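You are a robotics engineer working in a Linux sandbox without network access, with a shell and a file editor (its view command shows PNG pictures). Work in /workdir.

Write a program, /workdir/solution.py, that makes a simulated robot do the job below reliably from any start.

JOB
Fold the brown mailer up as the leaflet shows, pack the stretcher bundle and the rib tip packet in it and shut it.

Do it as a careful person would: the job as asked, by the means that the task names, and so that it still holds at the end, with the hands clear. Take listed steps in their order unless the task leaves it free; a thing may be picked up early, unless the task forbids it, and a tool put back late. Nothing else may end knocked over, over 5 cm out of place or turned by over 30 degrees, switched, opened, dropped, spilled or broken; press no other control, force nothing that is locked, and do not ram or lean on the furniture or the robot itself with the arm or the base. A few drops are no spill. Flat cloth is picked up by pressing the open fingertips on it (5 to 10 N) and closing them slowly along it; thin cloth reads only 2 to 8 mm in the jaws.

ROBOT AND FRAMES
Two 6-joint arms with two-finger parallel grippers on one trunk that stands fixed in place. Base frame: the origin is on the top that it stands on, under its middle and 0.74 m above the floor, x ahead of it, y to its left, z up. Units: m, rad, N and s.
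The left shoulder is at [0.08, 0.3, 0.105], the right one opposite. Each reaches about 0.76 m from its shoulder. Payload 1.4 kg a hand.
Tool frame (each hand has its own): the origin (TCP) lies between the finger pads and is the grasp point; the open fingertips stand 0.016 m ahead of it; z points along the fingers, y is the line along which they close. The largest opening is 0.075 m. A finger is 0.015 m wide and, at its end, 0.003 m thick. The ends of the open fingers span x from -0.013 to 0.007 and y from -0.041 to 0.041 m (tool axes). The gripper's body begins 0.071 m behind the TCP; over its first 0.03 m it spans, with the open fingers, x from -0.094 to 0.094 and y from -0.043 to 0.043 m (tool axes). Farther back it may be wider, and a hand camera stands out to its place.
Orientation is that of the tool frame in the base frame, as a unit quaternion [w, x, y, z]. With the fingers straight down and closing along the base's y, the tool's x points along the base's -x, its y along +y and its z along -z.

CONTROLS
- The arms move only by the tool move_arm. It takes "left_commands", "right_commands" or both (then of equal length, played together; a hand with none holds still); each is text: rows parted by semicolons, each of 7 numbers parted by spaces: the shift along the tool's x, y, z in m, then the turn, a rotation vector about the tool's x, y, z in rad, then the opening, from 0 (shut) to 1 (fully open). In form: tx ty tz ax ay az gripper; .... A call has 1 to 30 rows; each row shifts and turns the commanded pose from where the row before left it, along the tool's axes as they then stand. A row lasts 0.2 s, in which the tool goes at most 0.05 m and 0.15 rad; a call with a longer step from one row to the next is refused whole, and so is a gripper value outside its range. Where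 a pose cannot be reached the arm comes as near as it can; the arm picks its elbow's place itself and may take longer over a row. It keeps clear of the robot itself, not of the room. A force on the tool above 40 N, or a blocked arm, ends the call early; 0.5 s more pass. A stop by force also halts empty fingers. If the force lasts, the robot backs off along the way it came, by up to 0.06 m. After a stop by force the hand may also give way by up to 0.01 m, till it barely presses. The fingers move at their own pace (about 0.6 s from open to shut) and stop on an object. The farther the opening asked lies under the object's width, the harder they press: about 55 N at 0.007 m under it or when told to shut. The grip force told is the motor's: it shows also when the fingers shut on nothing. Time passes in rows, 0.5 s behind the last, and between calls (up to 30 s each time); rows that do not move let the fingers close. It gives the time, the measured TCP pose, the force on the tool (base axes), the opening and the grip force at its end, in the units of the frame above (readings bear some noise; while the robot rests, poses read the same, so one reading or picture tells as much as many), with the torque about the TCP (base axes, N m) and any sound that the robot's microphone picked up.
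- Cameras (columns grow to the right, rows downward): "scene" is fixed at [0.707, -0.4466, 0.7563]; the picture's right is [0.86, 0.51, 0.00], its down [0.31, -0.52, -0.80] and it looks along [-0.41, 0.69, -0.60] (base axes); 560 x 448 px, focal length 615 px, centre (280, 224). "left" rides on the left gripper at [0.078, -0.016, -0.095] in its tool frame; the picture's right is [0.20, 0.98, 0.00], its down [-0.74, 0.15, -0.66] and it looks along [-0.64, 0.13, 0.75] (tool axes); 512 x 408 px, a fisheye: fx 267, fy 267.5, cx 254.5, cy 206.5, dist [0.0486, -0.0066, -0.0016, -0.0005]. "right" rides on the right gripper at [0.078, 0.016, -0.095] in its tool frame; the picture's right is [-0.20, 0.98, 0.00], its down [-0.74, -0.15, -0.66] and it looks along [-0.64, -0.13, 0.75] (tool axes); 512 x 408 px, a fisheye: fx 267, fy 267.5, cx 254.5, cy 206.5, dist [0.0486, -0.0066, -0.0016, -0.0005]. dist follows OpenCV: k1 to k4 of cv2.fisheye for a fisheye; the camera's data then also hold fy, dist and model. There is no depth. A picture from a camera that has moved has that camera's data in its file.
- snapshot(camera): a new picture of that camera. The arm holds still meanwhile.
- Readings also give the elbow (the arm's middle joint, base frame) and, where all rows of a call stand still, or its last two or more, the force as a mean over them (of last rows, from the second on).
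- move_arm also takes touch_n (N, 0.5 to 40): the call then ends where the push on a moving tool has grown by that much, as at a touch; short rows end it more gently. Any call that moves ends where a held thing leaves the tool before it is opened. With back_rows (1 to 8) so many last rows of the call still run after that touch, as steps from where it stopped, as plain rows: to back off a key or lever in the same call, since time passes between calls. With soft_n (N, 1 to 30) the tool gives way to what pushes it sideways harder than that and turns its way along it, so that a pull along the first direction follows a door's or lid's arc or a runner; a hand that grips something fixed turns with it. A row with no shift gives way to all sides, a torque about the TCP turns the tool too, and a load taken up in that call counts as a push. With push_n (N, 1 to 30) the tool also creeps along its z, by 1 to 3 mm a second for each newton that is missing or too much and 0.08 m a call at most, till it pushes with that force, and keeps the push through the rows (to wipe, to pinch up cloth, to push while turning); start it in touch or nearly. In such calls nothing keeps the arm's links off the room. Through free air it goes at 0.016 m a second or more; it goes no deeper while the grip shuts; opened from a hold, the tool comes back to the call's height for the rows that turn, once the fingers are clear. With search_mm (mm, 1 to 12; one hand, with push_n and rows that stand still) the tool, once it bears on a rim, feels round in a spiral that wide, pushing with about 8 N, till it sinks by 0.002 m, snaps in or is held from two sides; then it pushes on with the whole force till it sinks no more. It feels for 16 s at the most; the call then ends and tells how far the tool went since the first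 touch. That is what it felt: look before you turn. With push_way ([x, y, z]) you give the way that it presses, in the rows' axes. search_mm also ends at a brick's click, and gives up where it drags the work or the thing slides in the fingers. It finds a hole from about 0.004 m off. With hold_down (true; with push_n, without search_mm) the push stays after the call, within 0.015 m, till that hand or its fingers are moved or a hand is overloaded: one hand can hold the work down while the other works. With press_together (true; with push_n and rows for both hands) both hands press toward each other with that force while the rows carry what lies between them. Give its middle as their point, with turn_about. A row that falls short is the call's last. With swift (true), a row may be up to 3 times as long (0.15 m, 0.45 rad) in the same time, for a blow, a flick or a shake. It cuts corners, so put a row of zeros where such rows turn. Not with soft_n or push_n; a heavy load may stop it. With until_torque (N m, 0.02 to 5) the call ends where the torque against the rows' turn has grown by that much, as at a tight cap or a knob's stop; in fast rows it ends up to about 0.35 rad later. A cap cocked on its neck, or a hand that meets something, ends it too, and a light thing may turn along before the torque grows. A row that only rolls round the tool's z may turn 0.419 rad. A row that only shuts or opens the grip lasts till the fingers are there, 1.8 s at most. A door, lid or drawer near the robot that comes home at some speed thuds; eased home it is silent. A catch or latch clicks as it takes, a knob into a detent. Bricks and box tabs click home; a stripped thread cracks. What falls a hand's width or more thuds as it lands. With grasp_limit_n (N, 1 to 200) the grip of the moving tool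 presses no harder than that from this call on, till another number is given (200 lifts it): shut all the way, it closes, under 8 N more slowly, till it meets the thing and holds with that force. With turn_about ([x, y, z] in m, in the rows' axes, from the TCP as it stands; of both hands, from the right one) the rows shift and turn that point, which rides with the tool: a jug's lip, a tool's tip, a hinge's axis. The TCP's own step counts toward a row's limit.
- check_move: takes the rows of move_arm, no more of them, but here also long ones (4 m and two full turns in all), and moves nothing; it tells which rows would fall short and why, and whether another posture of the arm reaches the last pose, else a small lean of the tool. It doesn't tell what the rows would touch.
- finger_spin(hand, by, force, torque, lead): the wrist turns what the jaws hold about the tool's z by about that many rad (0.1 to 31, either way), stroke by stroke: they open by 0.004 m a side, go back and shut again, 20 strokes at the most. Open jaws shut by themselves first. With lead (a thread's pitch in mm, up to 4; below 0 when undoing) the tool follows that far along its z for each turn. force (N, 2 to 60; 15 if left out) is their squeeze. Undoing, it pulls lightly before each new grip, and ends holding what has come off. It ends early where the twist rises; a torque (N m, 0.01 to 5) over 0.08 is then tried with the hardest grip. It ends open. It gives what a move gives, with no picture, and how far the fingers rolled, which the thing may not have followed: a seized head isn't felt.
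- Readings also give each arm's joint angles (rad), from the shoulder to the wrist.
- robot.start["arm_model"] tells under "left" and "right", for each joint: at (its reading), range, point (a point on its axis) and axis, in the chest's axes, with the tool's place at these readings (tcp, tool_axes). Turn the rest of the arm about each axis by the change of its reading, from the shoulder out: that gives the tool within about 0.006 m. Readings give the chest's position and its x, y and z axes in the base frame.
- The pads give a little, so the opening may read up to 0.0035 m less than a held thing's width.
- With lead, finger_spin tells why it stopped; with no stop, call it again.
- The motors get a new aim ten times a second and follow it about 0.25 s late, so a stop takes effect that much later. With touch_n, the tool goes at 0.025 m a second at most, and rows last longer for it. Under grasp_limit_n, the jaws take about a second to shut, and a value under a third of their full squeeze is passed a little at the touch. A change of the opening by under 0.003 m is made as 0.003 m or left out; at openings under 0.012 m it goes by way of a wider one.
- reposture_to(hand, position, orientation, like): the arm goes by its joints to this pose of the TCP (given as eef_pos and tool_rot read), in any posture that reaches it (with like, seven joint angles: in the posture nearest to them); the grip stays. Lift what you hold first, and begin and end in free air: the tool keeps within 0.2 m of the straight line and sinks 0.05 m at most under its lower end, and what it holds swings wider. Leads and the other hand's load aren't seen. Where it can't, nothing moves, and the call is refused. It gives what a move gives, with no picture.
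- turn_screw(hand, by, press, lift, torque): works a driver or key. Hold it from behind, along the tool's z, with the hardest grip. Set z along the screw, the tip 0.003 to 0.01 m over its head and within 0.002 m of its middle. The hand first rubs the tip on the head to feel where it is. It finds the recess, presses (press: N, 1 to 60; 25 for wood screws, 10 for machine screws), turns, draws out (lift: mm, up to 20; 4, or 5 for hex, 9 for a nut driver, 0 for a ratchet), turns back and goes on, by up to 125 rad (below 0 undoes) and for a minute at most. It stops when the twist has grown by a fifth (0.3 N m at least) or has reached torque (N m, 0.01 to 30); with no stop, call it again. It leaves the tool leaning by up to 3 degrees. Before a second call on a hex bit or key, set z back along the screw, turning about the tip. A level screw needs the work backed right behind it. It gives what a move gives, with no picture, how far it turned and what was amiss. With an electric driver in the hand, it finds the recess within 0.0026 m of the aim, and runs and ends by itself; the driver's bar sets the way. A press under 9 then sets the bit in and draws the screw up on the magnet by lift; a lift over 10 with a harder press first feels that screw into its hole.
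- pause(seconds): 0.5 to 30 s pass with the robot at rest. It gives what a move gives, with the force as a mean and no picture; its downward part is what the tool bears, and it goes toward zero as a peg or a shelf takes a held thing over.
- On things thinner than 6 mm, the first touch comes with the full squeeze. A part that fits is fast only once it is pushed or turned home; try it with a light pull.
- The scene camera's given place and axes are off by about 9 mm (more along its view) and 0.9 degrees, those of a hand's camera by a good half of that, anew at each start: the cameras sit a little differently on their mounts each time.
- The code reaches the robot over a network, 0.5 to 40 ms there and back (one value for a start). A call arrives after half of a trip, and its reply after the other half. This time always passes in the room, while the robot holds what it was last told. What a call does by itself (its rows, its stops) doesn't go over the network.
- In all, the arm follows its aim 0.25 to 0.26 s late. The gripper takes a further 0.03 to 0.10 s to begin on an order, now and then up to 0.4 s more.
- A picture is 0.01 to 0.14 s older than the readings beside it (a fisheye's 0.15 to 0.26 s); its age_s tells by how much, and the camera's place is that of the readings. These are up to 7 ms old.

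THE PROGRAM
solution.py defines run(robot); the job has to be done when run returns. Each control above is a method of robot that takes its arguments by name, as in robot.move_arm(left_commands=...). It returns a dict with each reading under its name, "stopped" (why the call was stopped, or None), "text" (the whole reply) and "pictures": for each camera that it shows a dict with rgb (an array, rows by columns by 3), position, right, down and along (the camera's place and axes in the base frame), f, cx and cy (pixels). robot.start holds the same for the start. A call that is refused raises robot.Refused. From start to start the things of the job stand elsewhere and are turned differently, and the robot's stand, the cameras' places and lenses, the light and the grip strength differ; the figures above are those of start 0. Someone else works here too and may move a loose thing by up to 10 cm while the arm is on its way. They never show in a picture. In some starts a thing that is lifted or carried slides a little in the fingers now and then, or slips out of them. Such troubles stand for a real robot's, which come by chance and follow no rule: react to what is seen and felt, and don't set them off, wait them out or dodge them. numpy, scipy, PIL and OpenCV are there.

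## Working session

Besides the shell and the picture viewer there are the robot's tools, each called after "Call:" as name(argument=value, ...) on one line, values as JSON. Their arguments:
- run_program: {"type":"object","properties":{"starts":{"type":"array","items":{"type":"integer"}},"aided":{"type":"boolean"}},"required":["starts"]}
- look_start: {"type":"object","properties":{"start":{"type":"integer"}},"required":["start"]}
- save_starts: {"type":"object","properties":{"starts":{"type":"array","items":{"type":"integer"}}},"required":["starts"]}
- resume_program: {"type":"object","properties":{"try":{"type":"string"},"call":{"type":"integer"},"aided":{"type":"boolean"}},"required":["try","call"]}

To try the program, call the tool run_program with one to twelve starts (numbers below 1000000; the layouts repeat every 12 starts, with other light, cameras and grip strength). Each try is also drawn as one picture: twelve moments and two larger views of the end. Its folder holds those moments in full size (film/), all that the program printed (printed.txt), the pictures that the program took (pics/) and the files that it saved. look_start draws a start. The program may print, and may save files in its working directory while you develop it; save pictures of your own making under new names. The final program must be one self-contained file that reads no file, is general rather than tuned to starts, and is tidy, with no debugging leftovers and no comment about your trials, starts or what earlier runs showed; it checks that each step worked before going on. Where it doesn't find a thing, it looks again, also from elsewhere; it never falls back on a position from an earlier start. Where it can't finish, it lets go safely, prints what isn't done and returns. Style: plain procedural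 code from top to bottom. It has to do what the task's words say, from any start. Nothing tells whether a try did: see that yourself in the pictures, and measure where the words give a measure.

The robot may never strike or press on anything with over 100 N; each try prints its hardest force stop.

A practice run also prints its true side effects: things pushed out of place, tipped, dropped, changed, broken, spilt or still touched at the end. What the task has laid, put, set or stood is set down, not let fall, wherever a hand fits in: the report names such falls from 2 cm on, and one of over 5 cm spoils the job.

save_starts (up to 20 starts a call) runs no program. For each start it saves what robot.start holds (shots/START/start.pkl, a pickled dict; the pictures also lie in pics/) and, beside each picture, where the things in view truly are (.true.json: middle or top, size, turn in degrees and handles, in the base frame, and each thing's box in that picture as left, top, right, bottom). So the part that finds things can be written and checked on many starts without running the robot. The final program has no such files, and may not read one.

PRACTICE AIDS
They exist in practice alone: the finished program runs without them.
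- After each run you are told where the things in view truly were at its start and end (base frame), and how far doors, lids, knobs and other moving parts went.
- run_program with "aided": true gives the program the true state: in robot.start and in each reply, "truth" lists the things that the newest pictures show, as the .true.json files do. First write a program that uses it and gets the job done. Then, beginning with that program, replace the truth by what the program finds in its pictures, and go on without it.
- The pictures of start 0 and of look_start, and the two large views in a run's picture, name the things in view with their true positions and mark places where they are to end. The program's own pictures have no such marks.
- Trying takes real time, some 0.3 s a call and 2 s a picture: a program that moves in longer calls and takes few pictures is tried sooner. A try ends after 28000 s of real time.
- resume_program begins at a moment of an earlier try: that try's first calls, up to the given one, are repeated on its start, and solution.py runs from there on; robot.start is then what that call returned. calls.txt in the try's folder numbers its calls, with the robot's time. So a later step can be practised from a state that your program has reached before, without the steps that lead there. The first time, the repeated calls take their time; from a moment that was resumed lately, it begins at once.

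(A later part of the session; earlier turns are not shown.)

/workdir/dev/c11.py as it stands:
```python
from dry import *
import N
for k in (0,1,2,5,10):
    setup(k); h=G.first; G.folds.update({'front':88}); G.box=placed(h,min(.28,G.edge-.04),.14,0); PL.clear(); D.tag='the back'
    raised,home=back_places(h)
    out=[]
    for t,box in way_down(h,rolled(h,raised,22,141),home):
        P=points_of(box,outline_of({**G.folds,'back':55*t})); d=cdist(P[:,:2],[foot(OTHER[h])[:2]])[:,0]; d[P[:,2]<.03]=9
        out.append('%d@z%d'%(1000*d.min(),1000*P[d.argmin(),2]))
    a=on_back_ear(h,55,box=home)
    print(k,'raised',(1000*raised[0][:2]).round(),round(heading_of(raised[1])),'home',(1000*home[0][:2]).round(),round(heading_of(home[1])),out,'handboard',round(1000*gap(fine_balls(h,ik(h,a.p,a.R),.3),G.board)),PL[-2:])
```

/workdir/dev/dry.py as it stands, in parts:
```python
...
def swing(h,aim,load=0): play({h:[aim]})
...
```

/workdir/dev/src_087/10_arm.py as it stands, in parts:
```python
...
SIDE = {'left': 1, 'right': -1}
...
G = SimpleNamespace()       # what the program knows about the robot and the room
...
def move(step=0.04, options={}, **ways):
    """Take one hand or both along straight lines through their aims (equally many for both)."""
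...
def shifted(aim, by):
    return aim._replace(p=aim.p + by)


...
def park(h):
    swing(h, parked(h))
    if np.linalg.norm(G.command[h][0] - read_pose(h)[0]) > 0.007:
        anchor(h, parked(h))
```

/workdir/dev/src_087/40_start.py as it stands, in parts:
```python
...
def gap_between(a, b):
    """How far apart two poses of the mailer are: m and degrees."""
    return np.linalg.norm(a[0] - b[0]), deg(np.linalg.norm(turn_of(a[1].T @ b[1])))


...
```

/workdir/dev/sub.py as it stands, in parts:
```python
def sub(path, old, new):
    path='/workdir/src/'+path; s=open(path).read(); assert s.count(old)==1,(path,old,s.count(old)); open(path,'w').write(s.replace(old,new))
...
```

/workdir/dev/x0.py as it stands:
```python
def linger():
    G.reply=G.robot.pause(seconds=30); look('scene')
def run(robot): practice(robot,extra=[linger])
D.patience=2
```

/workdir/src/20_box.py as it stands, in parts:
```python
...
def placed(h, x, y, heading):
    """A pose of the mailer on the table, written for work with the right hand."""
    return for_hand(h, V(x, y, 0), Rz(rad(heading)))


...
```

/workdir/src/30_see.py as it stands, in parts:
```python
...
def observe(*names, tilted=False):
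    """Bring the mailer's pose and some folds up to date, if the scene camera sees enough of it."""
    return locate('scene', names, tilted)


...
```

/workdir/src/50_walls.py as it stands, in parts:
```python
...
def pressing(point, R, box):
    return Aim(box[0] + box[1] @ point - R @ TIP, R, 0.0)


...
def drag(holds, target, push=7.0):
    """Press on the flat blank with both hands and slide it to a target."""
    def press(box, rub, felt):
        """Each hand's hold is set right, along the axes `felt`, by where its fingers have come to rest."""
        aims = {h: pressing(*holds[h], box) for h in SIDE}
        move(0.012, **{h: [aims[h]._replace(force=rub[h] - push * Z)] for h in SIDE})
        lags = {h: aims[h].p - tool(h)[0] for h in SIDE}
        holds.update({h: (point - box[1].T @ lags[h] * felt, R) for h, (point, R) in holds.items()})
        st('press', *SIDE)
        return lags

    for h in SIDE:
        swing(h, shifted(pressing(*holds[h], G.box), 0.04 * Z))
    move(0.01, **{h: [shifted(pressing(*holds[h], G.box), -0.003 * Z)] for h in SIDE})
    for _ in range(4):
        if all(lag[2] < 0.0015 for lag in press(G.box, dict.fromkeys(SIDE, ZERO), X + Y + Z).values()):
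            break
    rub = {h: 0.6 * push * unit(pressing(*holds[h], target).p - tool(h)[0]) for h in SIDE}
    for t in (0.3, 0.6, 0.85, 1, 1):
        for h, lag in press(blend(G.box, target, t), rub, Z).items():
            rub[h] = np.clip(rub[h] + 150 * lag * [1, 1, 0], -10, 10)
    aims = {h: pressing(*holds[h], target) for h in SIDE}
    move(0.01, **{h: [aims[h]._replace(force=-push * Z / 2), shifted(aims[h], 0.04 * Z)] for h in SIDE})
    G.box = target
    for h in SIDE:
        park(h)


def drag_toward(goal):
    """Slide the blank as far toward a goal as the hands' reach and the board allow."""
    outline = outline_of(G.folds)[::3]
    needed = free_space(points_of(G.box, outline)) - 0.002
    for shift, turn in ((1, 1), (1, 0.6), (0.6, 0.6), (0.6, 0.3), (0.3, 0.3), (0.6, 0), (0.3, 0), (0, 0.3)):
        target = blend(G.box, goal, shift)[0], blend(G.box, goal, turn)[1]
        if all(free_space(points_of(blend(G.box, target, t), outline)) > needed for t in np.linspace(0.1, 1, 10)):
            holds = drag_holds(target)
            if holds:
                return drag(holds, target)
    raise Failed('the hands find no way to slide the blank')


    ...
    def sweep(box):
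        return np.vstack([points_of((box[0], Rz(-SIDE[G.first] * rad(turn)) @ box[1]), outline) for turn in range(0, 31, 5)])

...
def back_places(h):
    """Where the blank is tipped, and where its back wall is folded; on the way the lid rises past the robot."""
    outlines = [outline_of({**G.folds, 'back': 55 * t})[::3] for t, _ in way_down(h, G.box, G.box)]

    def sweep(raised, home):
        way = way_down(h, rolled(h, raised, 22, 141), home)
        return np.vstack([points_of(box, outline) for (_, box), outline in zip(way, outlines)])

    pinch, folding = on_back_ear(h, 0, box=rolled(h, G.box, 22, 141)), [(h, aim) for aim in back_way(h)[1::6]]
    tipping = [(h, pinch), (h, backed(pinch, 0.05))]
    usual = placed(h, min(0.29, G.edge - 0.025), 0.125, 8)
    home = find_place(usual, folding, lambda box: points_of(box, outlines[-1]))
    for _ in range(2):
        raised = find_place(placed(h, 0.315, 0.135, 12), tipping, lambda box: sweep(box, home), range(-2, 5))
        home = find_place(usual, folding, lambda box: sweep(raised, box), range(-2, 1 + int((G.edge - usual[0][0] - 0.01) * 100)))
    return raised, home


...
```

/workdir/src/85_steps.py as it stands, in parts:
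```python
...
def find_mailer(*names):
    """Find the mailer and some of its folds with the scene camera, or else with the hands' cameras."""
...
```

```bash
cd /workdir/dev; python3 - <<'E'
from sub import *
sub('50_walls.py',"placed(h, 0.315, 0.135, 12), tipping, lambda box: sweep(box, home), range(-2, 5))","placed(h, 0.325, 0.13, 15), tipping, lambda box: sweep(box, home), range(-2, 4))")
sub('50_walls.py','''        swing(h, shifted(pressing(*holds[h], G.box), 0.04 * Z))
    move(0.01,''','''        swing(h, shifted(pressing(*holds[h], G.box), 0.04 * Z))
    before = G.box
    if observe() and gap_between(before, G.box)[0] > 0.015:
        return
    G.box = before
    move(0.01,''')
sub('50_walls.py','''    G.box = target
    for h in SIDE:
        park(h)
''','''    G.box = target
''')
sub('50_walls.py','''        drag_toward(goal)
        find_mailer()
''','''        drag_toward(goal)
        for h in SIDE:
            park(h)
        find_mailer()
''')
sub('50_walls.py','''slide it to a target."""''','''slide it to a target, unless it has been moved meanwhile."""''')
E
python3 c11.py; grep -h -B3 "^drag" ../runs/087_start177/log.txt | grep -v "^--" | cut -c1-140
```

```text
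0 raised [325. 130.] 15 home [290. 125.] 8 ['77@z35', '68@z54', '64@z73', '66@z91', '75@z106', '90@z117'] handboard 487 ['back 0,0,0:-3', 'back 0,0,0:-3']
1 raised [ 325. -130.] -15 home [ 282. -125.] -13 ['77@z35', '70@z54', '67@z73', '68@z91', '74@z106', '85@z117'] handboard 6 ['back 10,0,-5:-14', 'back 10,0,-5:-14']
2 raised [325. 130.] 15 home [290. 125.] 8 ['77@z35', '68@z54', '64@z73', '66@z91', '75@z106', '90@z117'] handboard 420 ['back 0,0,0:-3', 'back 0,0,0:-3']
5 raised [325. 130.] 20 home [275. 125.] 8 ['93@z35', '79@z54', '69@z72', '64@z90', '67@z105', '78@z117'] handboard 458 ['back 0,0,5:-14', 'back 0,0,0:-4']
10 raised [ 355. -100.] -1 home [ 290. -175.] -13 ['105@z35', '86@z56', '73@z76', '66@z94', '64@z109', '66@z120'] handboard 5 ['back 30,30,14:-52', 'back 0,-50,-5:-51']
edge 0.39 right {'left': 50, 'right': 50} [[-0.5, 0.6, 0.7, 3.1, 2.7, 0.4], [1.4, 0.7, 0.7, 1.0, 1.7, -0.9]]
48 == start done t=101 box 228,162,0 th -21 |
   place [  0. -20.   0.] 0 -27
drag 0.13 29.1
56 press box 288,142,0 th -21 | | l tip [ 76 135   0] err [-2  0  0] 0deg w0.0 | r tip [  78 -198    1] err [-1  1 -1] 1deg w0.0
57 press box 290,141,0 th -21 | | l tip [ 79 135   1] err [2 0 0] 1deg w0.0 | r tip [  79 -198    1] err [0 1 0] 1deg w0.0
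   62 S 332/379 m0.01 moved 12 err [1 1 0] 0.4 
drag 0.064 28.6
70 press box 341,128,0 th -35 | | l tip [ 24 145   1] err [1 3 0] 1deg w0.0 | r tip [   8 -189    2] err [2 2 0] 1deg w0.0
71 press box 341,127,0 th -35 | | l tip [ 25 145   1] err [2 3 0] 1deg w0.0 | r tip [   7 -189    2] err [2 2 0] 1deg w0.0
   75 S 334/369 m0.01 moved 13 err [0 2 0] 1.2 
drag 0.013 15.5
83 press box 346,123,0 th -38 | | l tip [-65 123   3] err [-1  0  0] 1deg w0.0 | r tip [  -4 -201    2] err [1 0 0] 1deg w0.0
84 press box 346,123,0 th -38 | | l tip [-64 123   3] err [-1  0  0] 1deg w0.0 | r tip [  -4 -201    2] err [1 0 0] 1deg w0.0
   89 S 322/370 m0.01 moved 1 err [0 2 0] 0.6 
drag 0.007 11.8
97 press box 352,118,0 th -44 | | l tip [-151   83    3] err [0 0 0] 1deg w0.0 | r tip [ -16 -201    3] err [1 0 0] 1deg w0.0
98 press box 352,118,0 th -44 | | l tip [-151   84    3] err [0 0 0] 1deg w0.0 | r tip [ -17 -201    3] err [-1  0  0] 1deg w0.0
   102 S 322/367 m0.01 moved 1 err [0 2 0] 0.6 
drag 0.001 5.8
110 press box 352,117,0 th -49 | | l tip [-164   85    2] err [1 0 0] 1deg w0.0 | r tip [ -20 -199    2] err [0 0 0] 1deg w0.0
111 press box 352,117,0 th -49 | | l tip [-164   85    2] err [1 0 0] 1deg w0.0 | r tip [ -20 -199    2] err [0 0 0] 0deg w0.0
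   115 S 323/368 m0.01 moved 2 err [0 2 0] 0.9 
drag 0.002 1.2
```

```bash
cd /workdir; cat dev/mk; dev/mk dev/x0.py
```

```text
#!/bin/bash
# practice build: src + dbg + experiment file
cd /workdir; cat src/[1-8]*.py dev/dbg.py "$@" > solution.py; python3 -m py_compile solution.py
```

Call:
run_program(starts=[169,61,73,85,178,70,82,94,60,65,69,64], aided=true)

```text
start 169: the program ran to its end; ended at 1058 s after 448 calls; force stops 0; side effects: none; picture: runs/088_start169/film.png
truly, at the start (base frame, m): brown mailer middle [0.209, -0.174, 0.002], turned 92.0 degrees; stretcher bundle middle [0.059, 0.146, 0.018], turned -179.0 degrees; brown mailer inside top [0.205, -0.174, 0.003], turned 92.0 degrees; rib tip packet middle [0.202, 0.144, 0.019], turned 92.0 degrees; brown mailer left front ear middle [0.298, -0.292, 0.002], turned to -0.0 degrees (shut 90.0, open 0.0); brown mailer front wall middle [0.294, -0.171, 0.002], turned to -0.0 degrees (shut 90.0, open 0.0); brown mailer left outer wall middle [0.214, -0.306, 0.002], turned to -0.0 degrees (shut 90.0, open 0.0); brown mailer left wall top middle [0.215, -0.341, 0.002], turned to 0.0 degrees (shut 90.0, open 0.0); brown mailer left inner wall middle [0.216, -0.375, 0.002], turned to 0.0 degrees (shut 90.0, open 0.0); brown mailer left back ear middle [0.129, -0.298, 0.002], turned to 0.0 degrees (shut 90.0, open 0.0); brown mailer right front ear middle [0.289, -0.05, 0.002], turned to -0.0 degrees (shut 90.0, open 0.0); brown mailer back wall middle [0.124, -0.177, 0.002], turned to -0.0 degrees (shut 90.0, open 0.0); brown mailer right outer wall middle [0.205, -0.041, 0.002], turned to -0.0 degrees (shut 90.0, open 0.0); goods board middle [0.104, 0.146, 0.005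], turned 89.0 degrees; brown mailer right inner wall middle [0.202, 0.028, 0.002], turned to 0.0 degrees (shut 90.0, open 0.0); brown mailer right wall top middle [0.203, -0.006, 0.002], turned to 0.0 degrees (shut 90.0, open 0.0)
truly, at the end (base frame, m): brown mailer middle [0.266, -0.032, 0.002], turned 96.0 degrees; stretcher bundle middle [0.29, -0.041, 0.012], turned -81.0 degrees; brown mailer left wall top middle [0.275, -0.13, 0.065], turned to 81.1 degrees (shut 90.0, open 0.0); brown mailer left outer wall middle [0.276, -0.133, 0.033], turned to 89.6 degrees (shut 90.0, open 0.0); brown mailer left inner wall middle [0.275, -0.126, 0.035], turned to 98.2 degrees (shut 90.0, open 0.0); goods board middle [0.104, 0.147, 0.005], turned 90.0 degrees
truly, parts that move: brown mailer left front ear turns from 90 (shut) to 0 (open) degrees: -0 at the start, -27.8 to 172 on the way, 89.5 at the end; brown mailer front wall turns from 90 (shut) to 0 (open) degrees: -0 at the start, -2.7 to 148.3 on the way, 89.2 at the end; brown mailer left outer wall turns from 90 (shut) to 0 (open) degrees: -0 at the start, -0.8 to 90.4 on the way, 89.6 at the end; brown mailer left wall top turns from 90 (shut) to 0 (open) degrees: 0 at the start, 0 to 99.5 on the way, 81.1 at the end; brown mailer left inner wall turns from 90 (shut) to 0 (open) degrees: 0 at the start, 0 to 111 on the way, 98.2 at the end; brown mailer left back ear turns from 90 (shut) to 0 (open) degrees: 0 at the start, -11.4 to 172 on the way, 89.5 at the end; brown mailer right front ear turns from 90 (shut) to 0 (open) degrees: -0 at the start, -27.8 to 172 on the way, 89.5 at the end; brown mailer back wall turns from 90 (shut) to 0 (open) degrees: -0 at the start, -0.2 to 142.4 on the way,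 91.2 at the end
all done 448 []

start 61: the program ran to its end; ended at 850 s after 372 calls; force stops 0; side effects: none; picture: runs/088_start61/film.png
truly, at the start (base frame, m): brown mailer middle [0.209, -0.174, 0.002], turned 92.0 degrees; stretcher bundle middle [0.059, 0.146, 0.018], turned -179.0 degrees; brown mailer inside top [0.205, -0.174, 0.003], turned 92.0 degrees; rib tip packet middle [0.202, 0.144, 0.019], turned 92.0 degrees; brown mailer left front ear middle [0.298, -0.292, 0.002], turned to -0.0 degrees (shut 90.0, open 0.0); brown mailer front wall middle [0.294, -0.171, 0.002], turned to -0.0 degrees (shut 90.0, open 0.0); brown mailer left outer wall middle [0.214, -0.306, 0.002], turned to -0.0 degrees (shut 90.0, open 0.0); brown mailer left wall top middle [0.215, -0.341, 0.002], turned to 0.0 degrees (shut 90.0, open 0.0); brown mailer left inner wall middle [0.216, -0.375, 0.002], turned to 0.0 degrees (shut 90.0, open 0.0); brown mailer left back ear middle [0.129, -0.298, 0.002], turned to 0.0 degrees (shut 90.0, open 0.0); brown mailer right front ear middle [0.289, -0.05, 0.002], turned to -0.0 degrees (shut 90.0, open 0.0); brown mailer back wall middle [0.124, -0.177, 0.002], turned to -0.0 degrees (shut 90.0, open 0.0); brown mailer right outer wall middle [0.205, -0.041, 0.002], turned to -0.0 degrees (shut 90.0, open 0.0); goods board middle [0.104, 0.146, 0.005], turned 89.0 degrees; brown mailer right inner wall middle [0.202, 0.028, 0.002], turned to 0.0 degrees (shut 90.0, open 0.0); brown mailer right wall top middle [0.203, -0.006, 0.002], turned to 0.0 degrees (shut 90.0, open 0.0)
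truly, at the end (base frame, m): brown mailer middle [0.249, -0.022, 0.002], turned 105.0 degrees; stretcher bundle middle [0.059, 0.173, 0.018], turned -165.0 degrees; brown mailer inside top [0.245, -0.023, 0.003], turned 105.0 degrees; rib tip packet middle [0.226, -0.005, 0.013], turned 106.0 degrees; goods board middle [0.103, 0.184, 0.005], turned 103.0 degrees; brown mailer right lid wing middle [0.166, 0.073, 0.117], turned to 0.7 degrees (shut 90.0, open 0.0); brown mailer right outer wall middle [0.223, 0.076, 0.033], turned to 89.6 degrees (shut 90.0, open 0.0); brown mailer right wall top middle [0.224, 0.072, 0.065], turned to 83.1 degrees (shut 90.0, open 0.0); brown mailer right inner wall middle [0.225, 0.069, 0.034], turned to 96.2 degrees (shut 90.0, open 0.0); brown mailer back wall middle [0.196, -0.036, 0.033], turned to 89.3 degrees (shut 90.0, open 0.0); brown mailer lid middle [0.194, -0.036, 0.117], turned to -0.8 degrees (shut 90.0, open 0.0); brown mailer tuck flap middle [0.192, -0.037, 0.197], turned to -0.0 degrees (shut 90.0, open 0.0); brown mailer front wall middle [0.301, -0.008, 0.033], turned to 89.7 degrees (shut 90.0, open 0.0); white tray middle [-0.245, 0.265, 0.015], turned 90.0 degrees; brown mailer left inner wall middle [0.272, -0.113, 0.035], turned to 97.8 degrees (shut 90.0, open 0.0); brown mailer left wall top middle [0.273, -0.117, 0.065], turned to 81.5 degrees (shut 90.0, open 0.0)
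truly, parts that move: brown mailer left front ear turns from 90 (shut) to 0 (open) degrees: -0 at the start, -27.8 to 172 on the way, 89.5 at the end; brown mailer front wall turns from 90 (shut) to 0 (open) degrees: -0 at the start, -3.1 to 148.2 on the way, 89.7 at the end; brown mailer left outer wall turns from 90 (shut) to 0 (open) degrees: -0 at the start, -0.6 to 90.4 on the way, 89.6 at the end; brown mailer left wall top turns from 90 (shut) to 0 (open) degrees: 0 at the start, 0 to 99.4 on the way, 81.5 at the end; brown mailer left inner wall turns from 90 (shut) to 0 (open) degrees: 0 at the start, 0 to 101.3 on the way, 97.8 at the end; brown mailer left back ear turns from 90 (shut) to 0 (open) degrees: 0 at the start, -2.9 to 172 on the way, 89.5 at the end; brown mailer right front ear turns from 90 (shut) to 0 (open) degrees: -0 at the start, -27.8 to 172 on the way, 89.5 at the end; brown mailer back wall turns from 90 (shut) to 0 (open) degrees: -0 at the start, -0.4 to 142.3 on the way, 89.3 at the end
FAILED in the second good: RuntimeError('enough') 372 ['293 the first good: the mailer is not where it should be.', "355 the second good: a move ended early: row 1 (row 1: the arm would meet the robot's body; short by 0.028 m and 0.052 rad).", "372 the second good: a move ended early: row 1 (row 1: the arm would meet the robot's body; short by 0.03 m and 0.035 rad)."]

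start 73: the program ran to its end; ended at 998 s after 419 calls; force stops 0; side effects: none; picture: runs/088_start73/film.png
truly, at the start (base frame, m): brown mailer middle [0.209, -0.174, 0.002], turned 92.0 degrees; stretcher bundle middle [0.059, 0.146, 0.018], turned -179.0 degrees; brown mailer inside top [0.205, -0.174, 0.003], turned 92.0 degrees; rib tip packet middle [0.202, 0.144, 0.019], turned 92.0 degrees; brown mailer left front ear middle [0.298, -0.292, 0.002], turned to -0.0 degrees (shut 90.0, open 0.0); brown mailer front wall middle [0.294, -0.171, 0.002], turned to -0.0 degrees (shut 90.0, open 0.0); brown mailer left outer wall middle [0.214, -0.306, 0.002], turned to -0.0 degrees (shut 90.0, open 0.0); brown mailer left wall top middle [0.215, -0.341, 0.002], turned to 0.0 degrees (shut 90.0, open 0.0); brown mailer left inner wall middle [0.216, -0.375, 0.002], turned to 0.0 degrees (shut 90.0, open 0.0); brown mailer left back ear middle [0.129, -0.298, 0.002], turned to 0.0 degrees (shut 90.0, open 0.0); brown mailer right front ear middle [0.289, -0.05, 0.002], turned to -0.0 degrees (shut 90.0, open 0.0); brown mailer back wall middle [0.124, -0.177, 0.002], turned to -0.0 degrees (shut 90.0, open 0.0); brown mailer right outer wall middle [0.205, -0.041, 0.002], turned to -0.0 degrees (shut 90.0, open 0.0); goods board middle [0.104, 0.146, 0.005], turned 89.0 degrees; brown mailer right inner wall middle [0.202, 0.028, 0.002], turned to 0.0 degrees (shut 90.0, open 0.0); brown mailer right wall top middle [0.203, -0.006, 0.002], turned to 0.0 degrees (shut 90.0, open 0.0)
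truly, at the end (base frame, m): brown mailer middle [0.26, -0.036, 0.002], turned 91.0 degrees; stretcher bundle middle [0.281, -0.048, 0.012], turned 90.0 degrees; brown mailer left wall top middle [0.261, -0.134, 0.065], turned to 82.0 degrees (shut 90.0, open 0.0); brown mailer left outer wall middle [0.261, -0.137, 0.033], turned to 89.6 degrees (shut 90.0, open 0.0); brown mailer left inner wall middle [0.261, -0.13, 0.035], turned to 97.3 degrees (shut 90.0, open 0.0); goods board middle [0.104, 0.148, 0.005], turned 90.0 degrees
truly, parts that move: brown mailer left front ear turns from 90 (shut) to 0 (open) degrees: -0 at the start, -27.5 to 172 on the way, 89.5 at the end; brown mailer front wall turns from 90 (shut) to 0 (open) degrees: -0 at the start, -3.1 to 147.8 on the way, 89.2 at the end; brown mailer left outer wall turns from 90 (shut) to 0 (open) degrees: -0 at the start, -0.7 to 90.4 on the way, 89.6 at the end; brown mailer left wall top turns from 90 (shut) to 0 (open) degrees: 0 at the start, 0 to 99.4 on the way, 82 at the end; brown mailer left inner wall turns from 90 (shut) to 0 (open) degrees: 0 at the start, 0 to 106.6 on the way, 97.3 at the end; brown mailer left back ear turns from 90 (shut) to 0 (open) degrees: 0 at the start, -2.8 to 172 on the way, 89.5 at the end; brown mailer right front ear turns from 90 (shut) to 0 (open) degrees: -0 at the start, -27.5 to 172 on the way, 89.5 at the end; brown mailer back wall turns from 90 (shut) to 0 (open) degrees: -0 at the start, -0.8 to 142.9 on the way, 91.2 at the end
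all done 419 ['196 the right ears: the mailer is not where it should be.']

start 85: the program ran to its end; ended at 1041 s after 450 calls; force stops 0; side effects: none; picture: runs/088_start85/film.png
truly, at the start (base frame, m): brown mailer middle [0.209, -0.174, 0.002], turned 92.0 degrees; stretcher bundle middle [0.059, 0.146, 0.018], turned -179.0 degrees; brown mailer inside top [0.205, -0.174, 0.003], turned 92.0 degrees; rib tip packet middle [0.202, 0.144, 0.019], turned 92.0 degrees; brown mailer left front ear middle [0.298, -0.292, 0.002], turned to -0.0 degrees (shut 90.0, open 0.0); brown mailer front wall middle [0.294, -0.171, 0.002], turned to -0.0 degrees (shut 90.0, open 0.0); brown mailer left outer wall middle [0.214, -0.306, 0.002], turned to -0.0 degrees (shut 90.0, open 0.0); brown mailer left wall top middle [0.215, -0.341, 0.002], turned to 0.0 degrees (shut 90.0, open 0.0); brown mailer left inner wall middle [0.216, -0.375, 0.002], turned to 0.0 degrees (shut 90.0, open 0.0); brown mailer left back ear middle [0.129, -0.298, 0.002], turned to 0.0 degrees (shut 90.0, open 0.0); brown mailer right front ear middle [0.289, -0.05, 0.002], turned to -0.0 degrees (shut 90.0, open 0.0); brown mailer back wall middle [0.124, -0.177, 0.002], turned to -0.0 degrees (shut 90.0, open 0.0); brown mailer right outer wall middle [0.205, -0.041, 0.002], turned to -0.0 degrees (shut 90.0, open 0.0); goods board middle [0.104, 0.146, 0.005], turned 89.0 degrees; brown mailer right inner wall middle [0.202, 0.028, 0.002], turned to 0.0 degrees (shut 90.0, open 0.0); brown mailer right wall top middle [0.203, -0.006, 0.002], turned to 0.0 degrees (shut 90.0, open 0.0)
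truly, at the end (base frame, m): brown mailer middle [0.255, -0.032, 0.002], turned 92.0 degrees; stretcher bundle middle [0.274, -0.026, 0.012], turned -84.0 degrees; rib tip packet middle [0.231, -0.058, 0.013], turned 97.0 degrees; brown mailer left wall top middle [0.258, -0.13, 0.065], turned to 81.4 degrees (shut 90.0, open 0.0); brown mailer left outer wall middle [0.258, -0.133, 0.033], turned to 89.6 degrees (shut 90.0, open 0.0); brown mailer left inner wall middle [0.258, -0.126, 0.035], turned to 97.9 degrees (shut 90.0, open 0.0); goods board middle [0.104, 0.147, 0.005], turned 90.0 degrees
truly, parts that move: brown mailer left front ear turns from 90 (shut) to 0 (open) degrees: -0 at the start, -27.7 to 172 on the way, 89.5 at the end; brown mailer front wall turns from 90 (shut) to 0 (open) degrees: -0 at the start, -3.1 to 147.8 on the way, 89.2 at the end; brown mailer left outer wall turns from 90 (shut) to 0 (open) degrees: -0 at the start, -0.8 to 90.4 on the way, 89.6 at the end; brown mailer left wall top turns from 90 (shut) to 0 (open) degrees: 0 at the start, 0 to 97.4 on the way, 81.4 at the end; brown mailer left inner wall turns from 90 (shut) to 0 (open) degrees: 0 at the start, 0 to 111.3 on the way, 97.9 at the end; brown mailer left back ear turns from 90 (shut) to 0 (open) degrees: 0 at the start, -3.1 to 172 on the way, 89.5 at the end; brown mailer right front ear turns from 90 (shut) to 0 (open) degrees: -0 at the start, -27.7 to 172 on the way, 89.5 at the end; brown mailer back wall turns from 90 (shut) to 0 (open) degrees: -0 at the start, -0.4 to 142.4 on the way, 91.2 at the end
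all done 450 ["293 the second good: a move ended early: row 1 (row 1: the arm would meet the robot's body; short by 0.029 m and 0.017 rad).", '362 the tuck flap: the finger did not get round with the tuck flap.']

start 178: the program ran to its end; ended at 901 s after 375 calls; force stops 0; side effects: none; picture: runs/088_start178/film.png
truly, at the start (base frame, m): brown mailer middle [0.238, -0.134, 0.002], turned 110.0 degrees; stretcher bundle middle [0.125, 0.153, 0.018], turned -172.0 degrees; brown mailer inside top [0.234, -0.135, 0.003], turned 110.0 degrees; rib tip packet middle [0.267, 0.168, 0.019], turned 99.0 degrees; brown mailer left front ear middle [0.359, -0.219, 0.002], turned to -0.0 degrees (shut 90.0, open 0.0); brown mailer left inner wall middle [0.307, -0.323, 0.002], turned to 0.0 degrees (shut 90.0, open 0.0); brown mailer left wall top middle [0.295, -0.291, 0.002], turned to 0.0 degrees (shut 90.0, open 0.0); brown mailer left outer wall middle [0.283, -0.258, 0.002], turned to -0.0 degrees (shut 90.0, open 0.0); brown mailer left back ear middle [0.201, -0.276, 0.002], turned to 0.0 degrees (shut 90.0, open 0.0); brown mailer front wall middle [0.318, -0.104, 0.002], turned to 0.0 degrees (shut 90.0, open 0.0); goods board middle [0.17, 0.158, 0.005], turned 96.0 degrees; brown mailer back wall middle [0.157, -0.163, 0.002], turned to -0.0 degrees (shut 90.0, open 0.0); brown mailer left lid wing middle [0.117, -0.298, 0.002], turned to 0.0 degrees (shut 90.0, open 0.0); brown mailer right front ear middle [0.275, 0.009, 0.002], turned to -0.0 degrees (shut 90.0, open 0.0); brown mailer right inner wall middle [0.169, 0.056, 0.002], turned to 0.0 degrees (shut 90.0, open 0.0); brown mailer lid middle [0.079, -0.192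, 0.002], turned to -0.0 degrees (shut 90.0, open 0.0)
truly, at the end (base frame, m): brown mailer middle [0.274, -0.031, 0.002], turned 90.0 degrees; stretcher bundle middle [0.295, -0.037, 0.012], turned 91.0 degrees; goods board middle [0.169, 0.161, 0.005], turned 97.0 degrees; brown mailer left wall top middle [0.273, -0.128, 0.065], turned to 83.2 degrees (shut 90.0, open 0.0); brown mailer left outer wall middle [0.273, -0.132, 0.033], turned to 89.6 degrees (shut 90.0, open 0.0); brown mailer left inner wall middle [0.273, -0.124, 0.034], turned to 96.1 degrees (shut 90.0, open 0.0)
truly, parts that move: brown mailer left front ear turns from 90 (shut) to 0 (open) degrees: -0 at the start, -27.6 to 172 on the way, 89.5 at the end; brown mailer left inner wall turns from 90 (shut) to 0 (open) degrees: 0 at the start, 0 to 110.4 on the way, 96.1 at the end; brown mailer left wall top turns from 90 (shut) to 0 (open) degrees: 0 at the start, 0 to 99.5 on the way, 83.2 at the end; brown mailer left outer wall turns from 90 (shut) to 0 (open) degrees: -0 at the start, -0.8 to 90.4 on the way, 89.6 at the end; brown mailer left back ear turns from 90 (shut) to 0 (open) degrees: 0 at the start, -4.4 to 172 on the way, 89.5 at the end; brown mailer front wall turns from 90 (shut) to 0 (open) degrees: 0 at the start, -3 to 147.8 on the way, 89.2 at the end; brown mailer back wall turns from 90 (shut) to 0 (open) degrees: -0 at the start, -0.4 to 143.4 on the way, 91.2 at the end; brown mailer left lid wing turns from 90 (shut) to 0 (open) degrees: 0 at the start, -5.3 to 172 on the way, 89.1 at the end
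all done 375 []

start 70: the program ran to its end; ended at 928 s after 402 calls; force stops 0; side effects: spares board was pushed out of place; spares box front is still touched; spares box lid is still touched; spares box flap is still touched; picture: runs/088_start70/film.png
truly, at the start (base frame, m): brown mailer middle [0.238, -0.134, 0.002], turned 110.0 degrees; stretcher bundle middle [0.125, 0.153, 0.018], turned -172.0 degrees; brown mailer inside top [0.234, -0.135, 0.003], turned 110.0 degrees; rib tip packet middle [0.267, 0.168, 0.019], turned 99.0 degrees; brown mailer left front ear middle [0.359, -0.219, 0.002], turned to -0.0 degrees (shut 90.0, open 0.0); brown mailer left inner wall middle [0.307, -0.323, 0.002], turned to 0.0 degrees (shut 90.0, open 0.0); brown mailer left wall top middle [0.295, -0.291, 0.002], turned to 0.0 degrees (shut 90.0, open 0.0); brown mailer left outer wall middle [0.283, -0.258, 0.002], turned to -0.0 degrees (shut 90.0, open 0.0); brown mailer left back ear middle [0.201, -0.276, 0.002], turned to 0.0 degrees (shut 90.0, open 0.0); brown mailer front wall middle [0.318, -0.104, 0.002], turned to 0.0 degrees (shut 90.0, open 0.0); goods board middle [0.17, 0.158, 0.005], turned 96.0 degrees; brown mailer back wall middle [0.157, -0.163, 0.002], turned to -0.0 degrees (shut 90.0, open 0.0); brown mailer left lid wing middle [0.117, -0.298, 0.002], turned to 0.0 degrees (shut 90.0, open 0.0); brown mailer right front ear middle [0.275, 0.009, 0.002], turned to -0.0 degrees (shut 90.0, open 0.0); brown mailer lid middle [0.079, -0.192, 0.002], turned to -0.0 degrees (shut 90.0, open 0.0); brown mailer right outer wall middle [0.192, -0.009, 0.002], turned to -0.0 degrees (shut 90.0, open 0.0)
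truly, at the end (base frame, m): brown mailer middle [0.252, -0.032, 0.002], turned 92.0 degrees; stretcher bundle middle [0.263, -0.037, 0.012], turned 89.0 degrees; brown mailer tuck flap middle [0.301, -0.03, 0.076], turned to 103.5 degrees (shut 90.0, open 0.0); brown mailer lid middle [0.248, -0.032, 0.084], turned to 67.0 degrees (shut 90.0, open 0.0); brown mailer front wall middle [0.307, -0.03, 0.033], turned to 88.1 degrees (shut 90.0, open 0.0); brown mailer right lid wing middle [0.254, 0.059, 0.063], turned to 88.6 degrees (shut 90.0, open 0.0); brown mailer right wall top middle [0.249, 0.066, 0.065], turned to 84.5 degrees (shut 90.0, open 0.0); brown mailer right outer wall middle [0.249, 0.069, 0.033], turned to 89.6 degrees (shut 90.0, open 0.0); brown mailer back wall middle [0.199, -0.033, 0.033], turned to 91.1 degrees (shut 90.0, open 0.0); brown mailer left inner wall middle [0.256, -0.125, 0.034], turned to 96.2 degrees (shut 90.0, open 0.0); goods board middle [0.161, 0.211, 0.005], turned 112.0 degrees
truly, parts that move: brown mailer left front ear turns from 90 (shut) to 0 (open) degrees: -0 at the start, -27.8 to 172 on the way, 89.5 at the end; brown mailer left inner wall turns from 90 (shut) to 0 (open) degrees: 0 at the start, 0 to 104.1 on the way, 96.2 at the end; brown mailer left wall top turns from 90 (shut) to 0 (open) degrees: 0 at the start, 0 to 99.5 on the way, 83.1 at the end; brown mailer left outer wall turns from 90 (shut) to 0 (open) degrees: -0 at the start, -0.5 to 90.4 on the way, 89.6 at the end; brown mailer left back ear turns from 90 (shut) to 0 (open) degrees: 0 at the start, -3.9 to 172 on the way, 89.5 at the end; brown mailer front wall turns from 90 (shut) to 0 (open) degrees: 0 at the start, -2.6 to 148.1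 on the way, 88.1 at the end; brown mailer back wall turns from 90 (shut) to 0 (open) degrees: -0 at the start, -0.8 to 143.4 on the way, 91.1 at the end; brown mailer left lid wing turns from 90 (shut) to 0 (open) degrees: 0 at the start, -66.2 to 172 on the way, 89 at the end
FAILED in the lid: RuntimeError('enough') 402 ['284 the tuck flap: the right hand has no hold of the card.', '308 the tuck flap: the mailer is not where it should be.', '402 the lid: the lid did not come down.']

start 82: the program ran to its end; ended at 909 s after 373 calls; force stops 0; side effects: none; picture: runs/088_start82/film.png
truly, at the start (base frame, m): brown mailer middle [0.238, -0.134, 0.002], turned 110.0 degrees; stretcher bundle middle [0.125, 0.153, 0.018], turned -172.0 degrees; brown mailer inside top [0.234, -0.135, 0.003], turned 110.0 degrees; rib tip packet middle [0.267, 0.168, 0.019], turned 99.0 degrees; brown mailer left front ear middle [0.359, -0.219, 0.002], turned to -0.0 degrees (shut 90.0, open 0.0); brown mailer left inner wall middle [0.307, -0.323, 0.002], turned to 0.0 degrees (shut 90.0, open 0.0); brown mailer left wall top middle [0.295, -0.291, 0.002], turned to 0.0 degrees (shut 90.0, open 0.0); brown mailer left outer wall middle [0.283, -0.258, 0.002], turned to -0.0 degrees (shut 90.0, open 0.0); brown mailer left back ear middle [0.201, -0.276, 0.002], turned to 0.0 degrees (shut 90.0, open 0.0); brown mailer front wall middle [0.318, -0.104, 0.002], turned to 0.0 degrees (shut 90.0, open 0.0); goods board middle [0.17, 0.158, 0.005], turned 96.0 degrees; brown mailer back wall middle [0.157, -0.163, 0.002], turned to -0.0 degrees (shut 90.0, open 0.0); brown mailer left lid wing middle [0.117, -0.298, 0.002], turned to 0.0 degrees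 (shut 90.0, open 0.0); brown mailer right front ear middle [0.275, 0.009, 0.002], turned to -0.0 degrees (shut 90.0, open 0.0); brown mailer lid middle [0.079, -0.192, 0.002], turned to -0.0 degrees (shut 90.0, open 0.0); brown mailer right outer wall middle [0.192, -0.009, 0.002], turned to -0.0 degrees (shut 90.0, open 0.0)
truly, at the end (base frame, m): brown mailer middle [0.274, -0.033, 0.002], turned 92.0 degrees; stretcher bundle middle [0.294, -0.035, 0.012], turned 92.0 degrees; rib tip packet middle [0.245, -0.021, 0.013], turned 93.0 degrees; red rosette middle [0.115, 0.575, 0.021], turned 90.0 degrees; square blue handle middle [0.115, 0.635, 0.037], turned 90.0 degrees; peg board middle [0.05, 0.605, 0.02], turned 90.0 degrees; top notch middle [0.05, 0.635, 0.016], turned 90.0 degrees; short shaft middle [-0.015, 0.575, 0.097], turned 90.0 degrees; goods board middle [0.17, 0.158, 0.005], turned 96.0 degrees; red cloth middle [-0.193, -0.645, 0.021], its own corners [[-0.143, -0.751, 0.015], [-0.197, -0.682, 0.001], [-0.126, -0.496, 0.001], [-0.231, -0.697, 0.001]], 27% lying open; brown ferrule middle [0.05, 0.875, 0.028], turned 90.0 degrees; brown mailer left wall top middle [0.277, -0.131, 0.065], turned to 80.8 degrees (shut 90.0, open 0.0); brown mailer left outer wall middle [0.277, -0.134, 0.033], turned to 89.6 degrees (shut 90.0, open 0.0); brown mailer left lid wing middle [0.277, -0.123, 0.042], turned to 89.0 degrees (shut 90.0, open 0.0); silver top cap middle [0.115, 0.935, 0.023], turned 90.0 degrees; peg board middle [0.05, 0.905, 0.011], turned 90.0 degrees
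truly, parts that move: brown mailer left front ear turns from 90 (shut) to 0 (open) degrees: -0 at the start, -27.4 to 172 on the way, 89.5 at the end; brown mailer left inner wall turns from 90 (shut) to 0 (open) degrees: 0 at the start, 0 to 110 on the way, 98.5 at the end; brown mailer left wall top turns from 90 (shut) to 0 (open) degrees: 0 at the start, 0 to 98.9 on the way, 80.8 at the end; brown mailer left outer wall turns from 90 (shut) to 0 (open) degrees: -0 at the start, -0.7 to 90.4 on the way, 89.6 at the end; brown mailer left back ear turns from 90 (shut) to 0 (open) degrees: 0 at the start, -4.8 to 172 on the way, 89.5 at the end; brown mailer front wall turns from 90 (shut) to 0 (open) degrees: 0 at the start, -2.9 to 147.7 on the way, 89.1 at the end; brown mailer back wall turns from 90 (shut) to 0 (open) degrees: -0 at the start, -0.4 to 144 on the way, 91.2 at the end; brown mailer left lid wing turns from 90 (shut) to 0 (open) degrees: 0 at the start, -21 to 172 on the way, 89 at the end
all done 373 []

start 94: the program ran to its end; ended at 913 s after 385 calls; force stops 0; side effects: none; picture: runs/088_start94/film.png
truly, at the start (base frame, m): brown mailer middle [0.238, -0.134, 0.002], turned 110.0 degrees; stretcher bundle middle [0.125, 0.153, 0.018], turned -172.0 degrees; brown mailer inside top [0.234, -0.135, 0.003], turned 110.0 degrees; rib tip packet middle [0.267, 0.168, 0.019], turned 99.0 degrees; brown mailer left front ear middle [0.359, -0.219, 0.002], turned to -0.0 degrees (shut 90.0, open 0.0); brown mailer left inner wall middle [0.307, -0.323, 0.002], turned to 0.0 degrees (shut 90.0, open 0.0); brown mailer left wall top middle [0.295, -0.291, 0.002], turned to 0.0 degrees (shut 90.0, open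 0.0); brown mailer left outer wall middle [0.283, -0.258, 0.002], turned to -0.0 degrees (shut 90.0, open 0.0); brown mailer left back ear middle [0.201, -0.276, 0.002], turned to 0.0 degrees (shut 90.0, open 0.0); brown mailer front wall middle [0.318, -0.104, 0.002], turned to 0.0 degrees (shut 90.0, open 0.0); goods board middle [0.17, 0.158, 0.005], turned 96.0 degrees; brown mailer back wall middle [0.157, -0.163, 0.002], turned to -0.0 degrees (shut 90.0, open 0.0); brown mailer left lid wing middle [0.117, -0.298, 0.002], turned to 0.0 degrees (shut 90.0, open 0.0); brown mailer right front ear middle [0.275, 0.009, 0.002], turned to -0.0 degrees (shut 90.0, open 0.0); brown mailer right inner wall middle [0.169, 0.056, 0.002], turned to 0.0 degrees (shut 90.0, open 0.0); brown mailer lid middle [0.079, -0.192, 0.002], turned to -0.0 degrees (shut 90.0, open 0.0)
truly, at the end (base frame, m): brown mailer middle [0.284, -0.033, 0.002], turned 91.0 degrees; stretcher bundle middle [0.307, -0.036, 0.012], turned 91.0 degrees; brown mailer inside top [0.28, -0.033, 0.003], turned 91.0 degrees; rib tip packet middle [0.261, -0.016, 0.013], turned 89.0 degrees; goods board middle [0.17, 0.158, 0.005], turned 96.0 degrees; brown mailer left wall top middle [0.286, -0.131, 0.065], turned to 83.0 degrees (shut 90.0, open 0.0); brown mailer left inner wall middle [0.286, -0.127, 0.034], turned to 96.3 degrees (shut 90.0, open 0.0)
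truly, parts that move: brown mailer left front ear turns from 90 (shut) to 0 (open) degrees: -0 at the start, -26.7 to 172 on the way, 89.5 at the end; brown mailer left inner wall turns from 90 (shut) to 0 (open) degrees: 0 at the start, 0 to 111.1 on the way, 96.3 at the end; brown mailer left wall top turns from 90 (shut) to 0 (open) degrees: 0 at the start, 0 to 99.4 on the way, 83 at the end; brown mailer left outer wall turns from 90 (shut) to 0 (open) degrees: -0 at the start, -0.7 to 90.4 on the way, 89.6 at the end; brown mailer left back ear turns from 90 (shut) to 0 (open) degrees: 0 at the start, -3.8 to 172 on the way, 89.5 at the end; brown mailer front wall turns from 90 (shut) to 0 (open) degrees: 0 at the start, -2.9 to 147.5 on the way, 89.2 at the end; brown mailer back wall turns from 90 (shut) to 0 (open) degrees: -0 at the start, -0.5 to 143.7 on the way, 91.2 at the end; brown mailer left lid wing turns from 90 (shut) to 0 (open) degrees: 0 at the start, -0.1 to 172 on the way, 89 at the end
all done 385 []

start 60: the program ran to its end; ended at 851 s after 364 calls; force stops 0; side effects: none; picture: runs/088_start60/film.png
truly, at the start (base frame, m): brown mailer middle [0.257, 0.204, 0.002], turned 52.0 degrees; stretcher bundle middle [0.125, 0.55, 0.018], turned -177.0 degrees; brown mailer inside top [0.254, 0.206, 0.003], turned 52.0 degrees; rib tip packet middle [0.268, 0.552, 0.019], turned 94.0 degrees; brown mailer right front ear middle [0.398, 0.248, 0.002], turned to -0.0 degrees (shut 90.0, open 0.0); brown mailer right wall top middle [0.36, 0.336, 0.002], turned to 0.0 degrees (shut 90.0, open 0.0); brown mailer right outer wall middle [0.338, 0.308, 0.002], turned to -0.0 degrees (shut 90.0, open 0.0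); brown mailer right inner wall middle [0.381, 0.363, 0.002], turned to 0.0 degrees (shut 90.0, open 0.0); brown mailer right back ear middle [0.265, 0.351, 0.002], turned to 0.0 degrees (shut 90.0, open 0.0); brown mailer front wall middle [0.324, 0.151, 0.002], turned to 0.0 degrees (shut 90.0, open 0.0); brown mailer back wall middle [0.189, 0.256, 0.002], turned to -0.0 degrees (shut 90.0, open 0.0); brown mailer right lid wing middle [0.193, 0.397, 0.002], turned to 0.0 degrees (shut 90.0, open 0.0); brown mailer lid middle [0.123, 0.308, 0.002], turned to -0.0 degrees (shut 90.0, open 0.0); brown mailer left front ear middle [0.249, 0.056, 0.002], turned to -0.0 degrees (shut 90.0, open 0.0); brown mailer left outer wall middle [0.175, 0.099, 0.002], turned to -0.0 degrees (shut 90.0, open 0.0); brown mailer left back ear middle [0.116, 0.16, 0.002], turned to 0.0 degrees (shut 90.0, open 0.0)
truly, at the end (base frame, m): brown mailer middle [0.282, 0.023, 0.002], turned 87.0 degrees; stretcher bundle middle [0.305, 0.033, 0.012], turned -92.0 degrees; rib tip packet middle [0.259, 0.046, 0.013], turned -93.0 degrees; goods board middle [0.17, 0.551, 0.005], turned 91.0 degrees; brown mailer right wall top middle [0.287, 0.121, 0.065], turned to 81.6 degrees (shut 90.0, open 0.0); brown mailer right outer wall middle [0.287, 0.124, 0.033], turned to 89.6 degrees (shut 90.0, open 0.0); brown mailer right inner wall middle [0.286, 0.117, 0.035], turned to 97.6 degrees (shut 90.0, open 0.0); brown mailer right lid wing middle [0.285, 0.113, 0.039], turned to 89.1 degrees (shut 90.0, open 0.0); white tray middle [-0.145, 0.665, 0.015], turned 90.0 degrees
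truly, parts that move: brown mailer right front ear turns from 90 (shut) to 0 (open) degrees: -0 at the start, -27.2 to 172 on the way, 89.5 at the end; brown mailer right wall top turns from 90 (shut) to 0 (open) degrees: 0 at the start, 0 to 99 on the way, 81.6 at the end; brown mailer right outer wall turns from 90 (shut) to 0 (open) degrees: -0 at the start, -0.7 to 90.4 on the way, 89.6 at the end; brown mailer right inner wall turns from 90 (shut) to 0 (open) degrees: 0 at the start, 0 to 111.4 on the way, 97.6 at the end; brown mailer right back ear turns from 90 (shut) to 0 (open) degrees: 0 at the start, -4.1 to 172 on the way, 89.5 at the end; brown mailer front wall turns from 90 (shut) to 0 (open) degrees: 0 at the start, -2.4 to 147.7 on the way, 89.2 at the end; brown mailer back wall turns from 90 (shut) to 0 (open) degrees: -0 at the start, -0.2 to 143.9 on the way, 91.2 at the end; brown mailer right lid wing turns from 90 (shut) to 0 (open) degrees: 0 at the start, -0.8 to 172 on the way, 89.1 at the end
all done 364 []

start 65: the program ran to its end; ended at 954 s after 403 calls; force stops 0; side effects: none; picture: runs/088_start65/film.png
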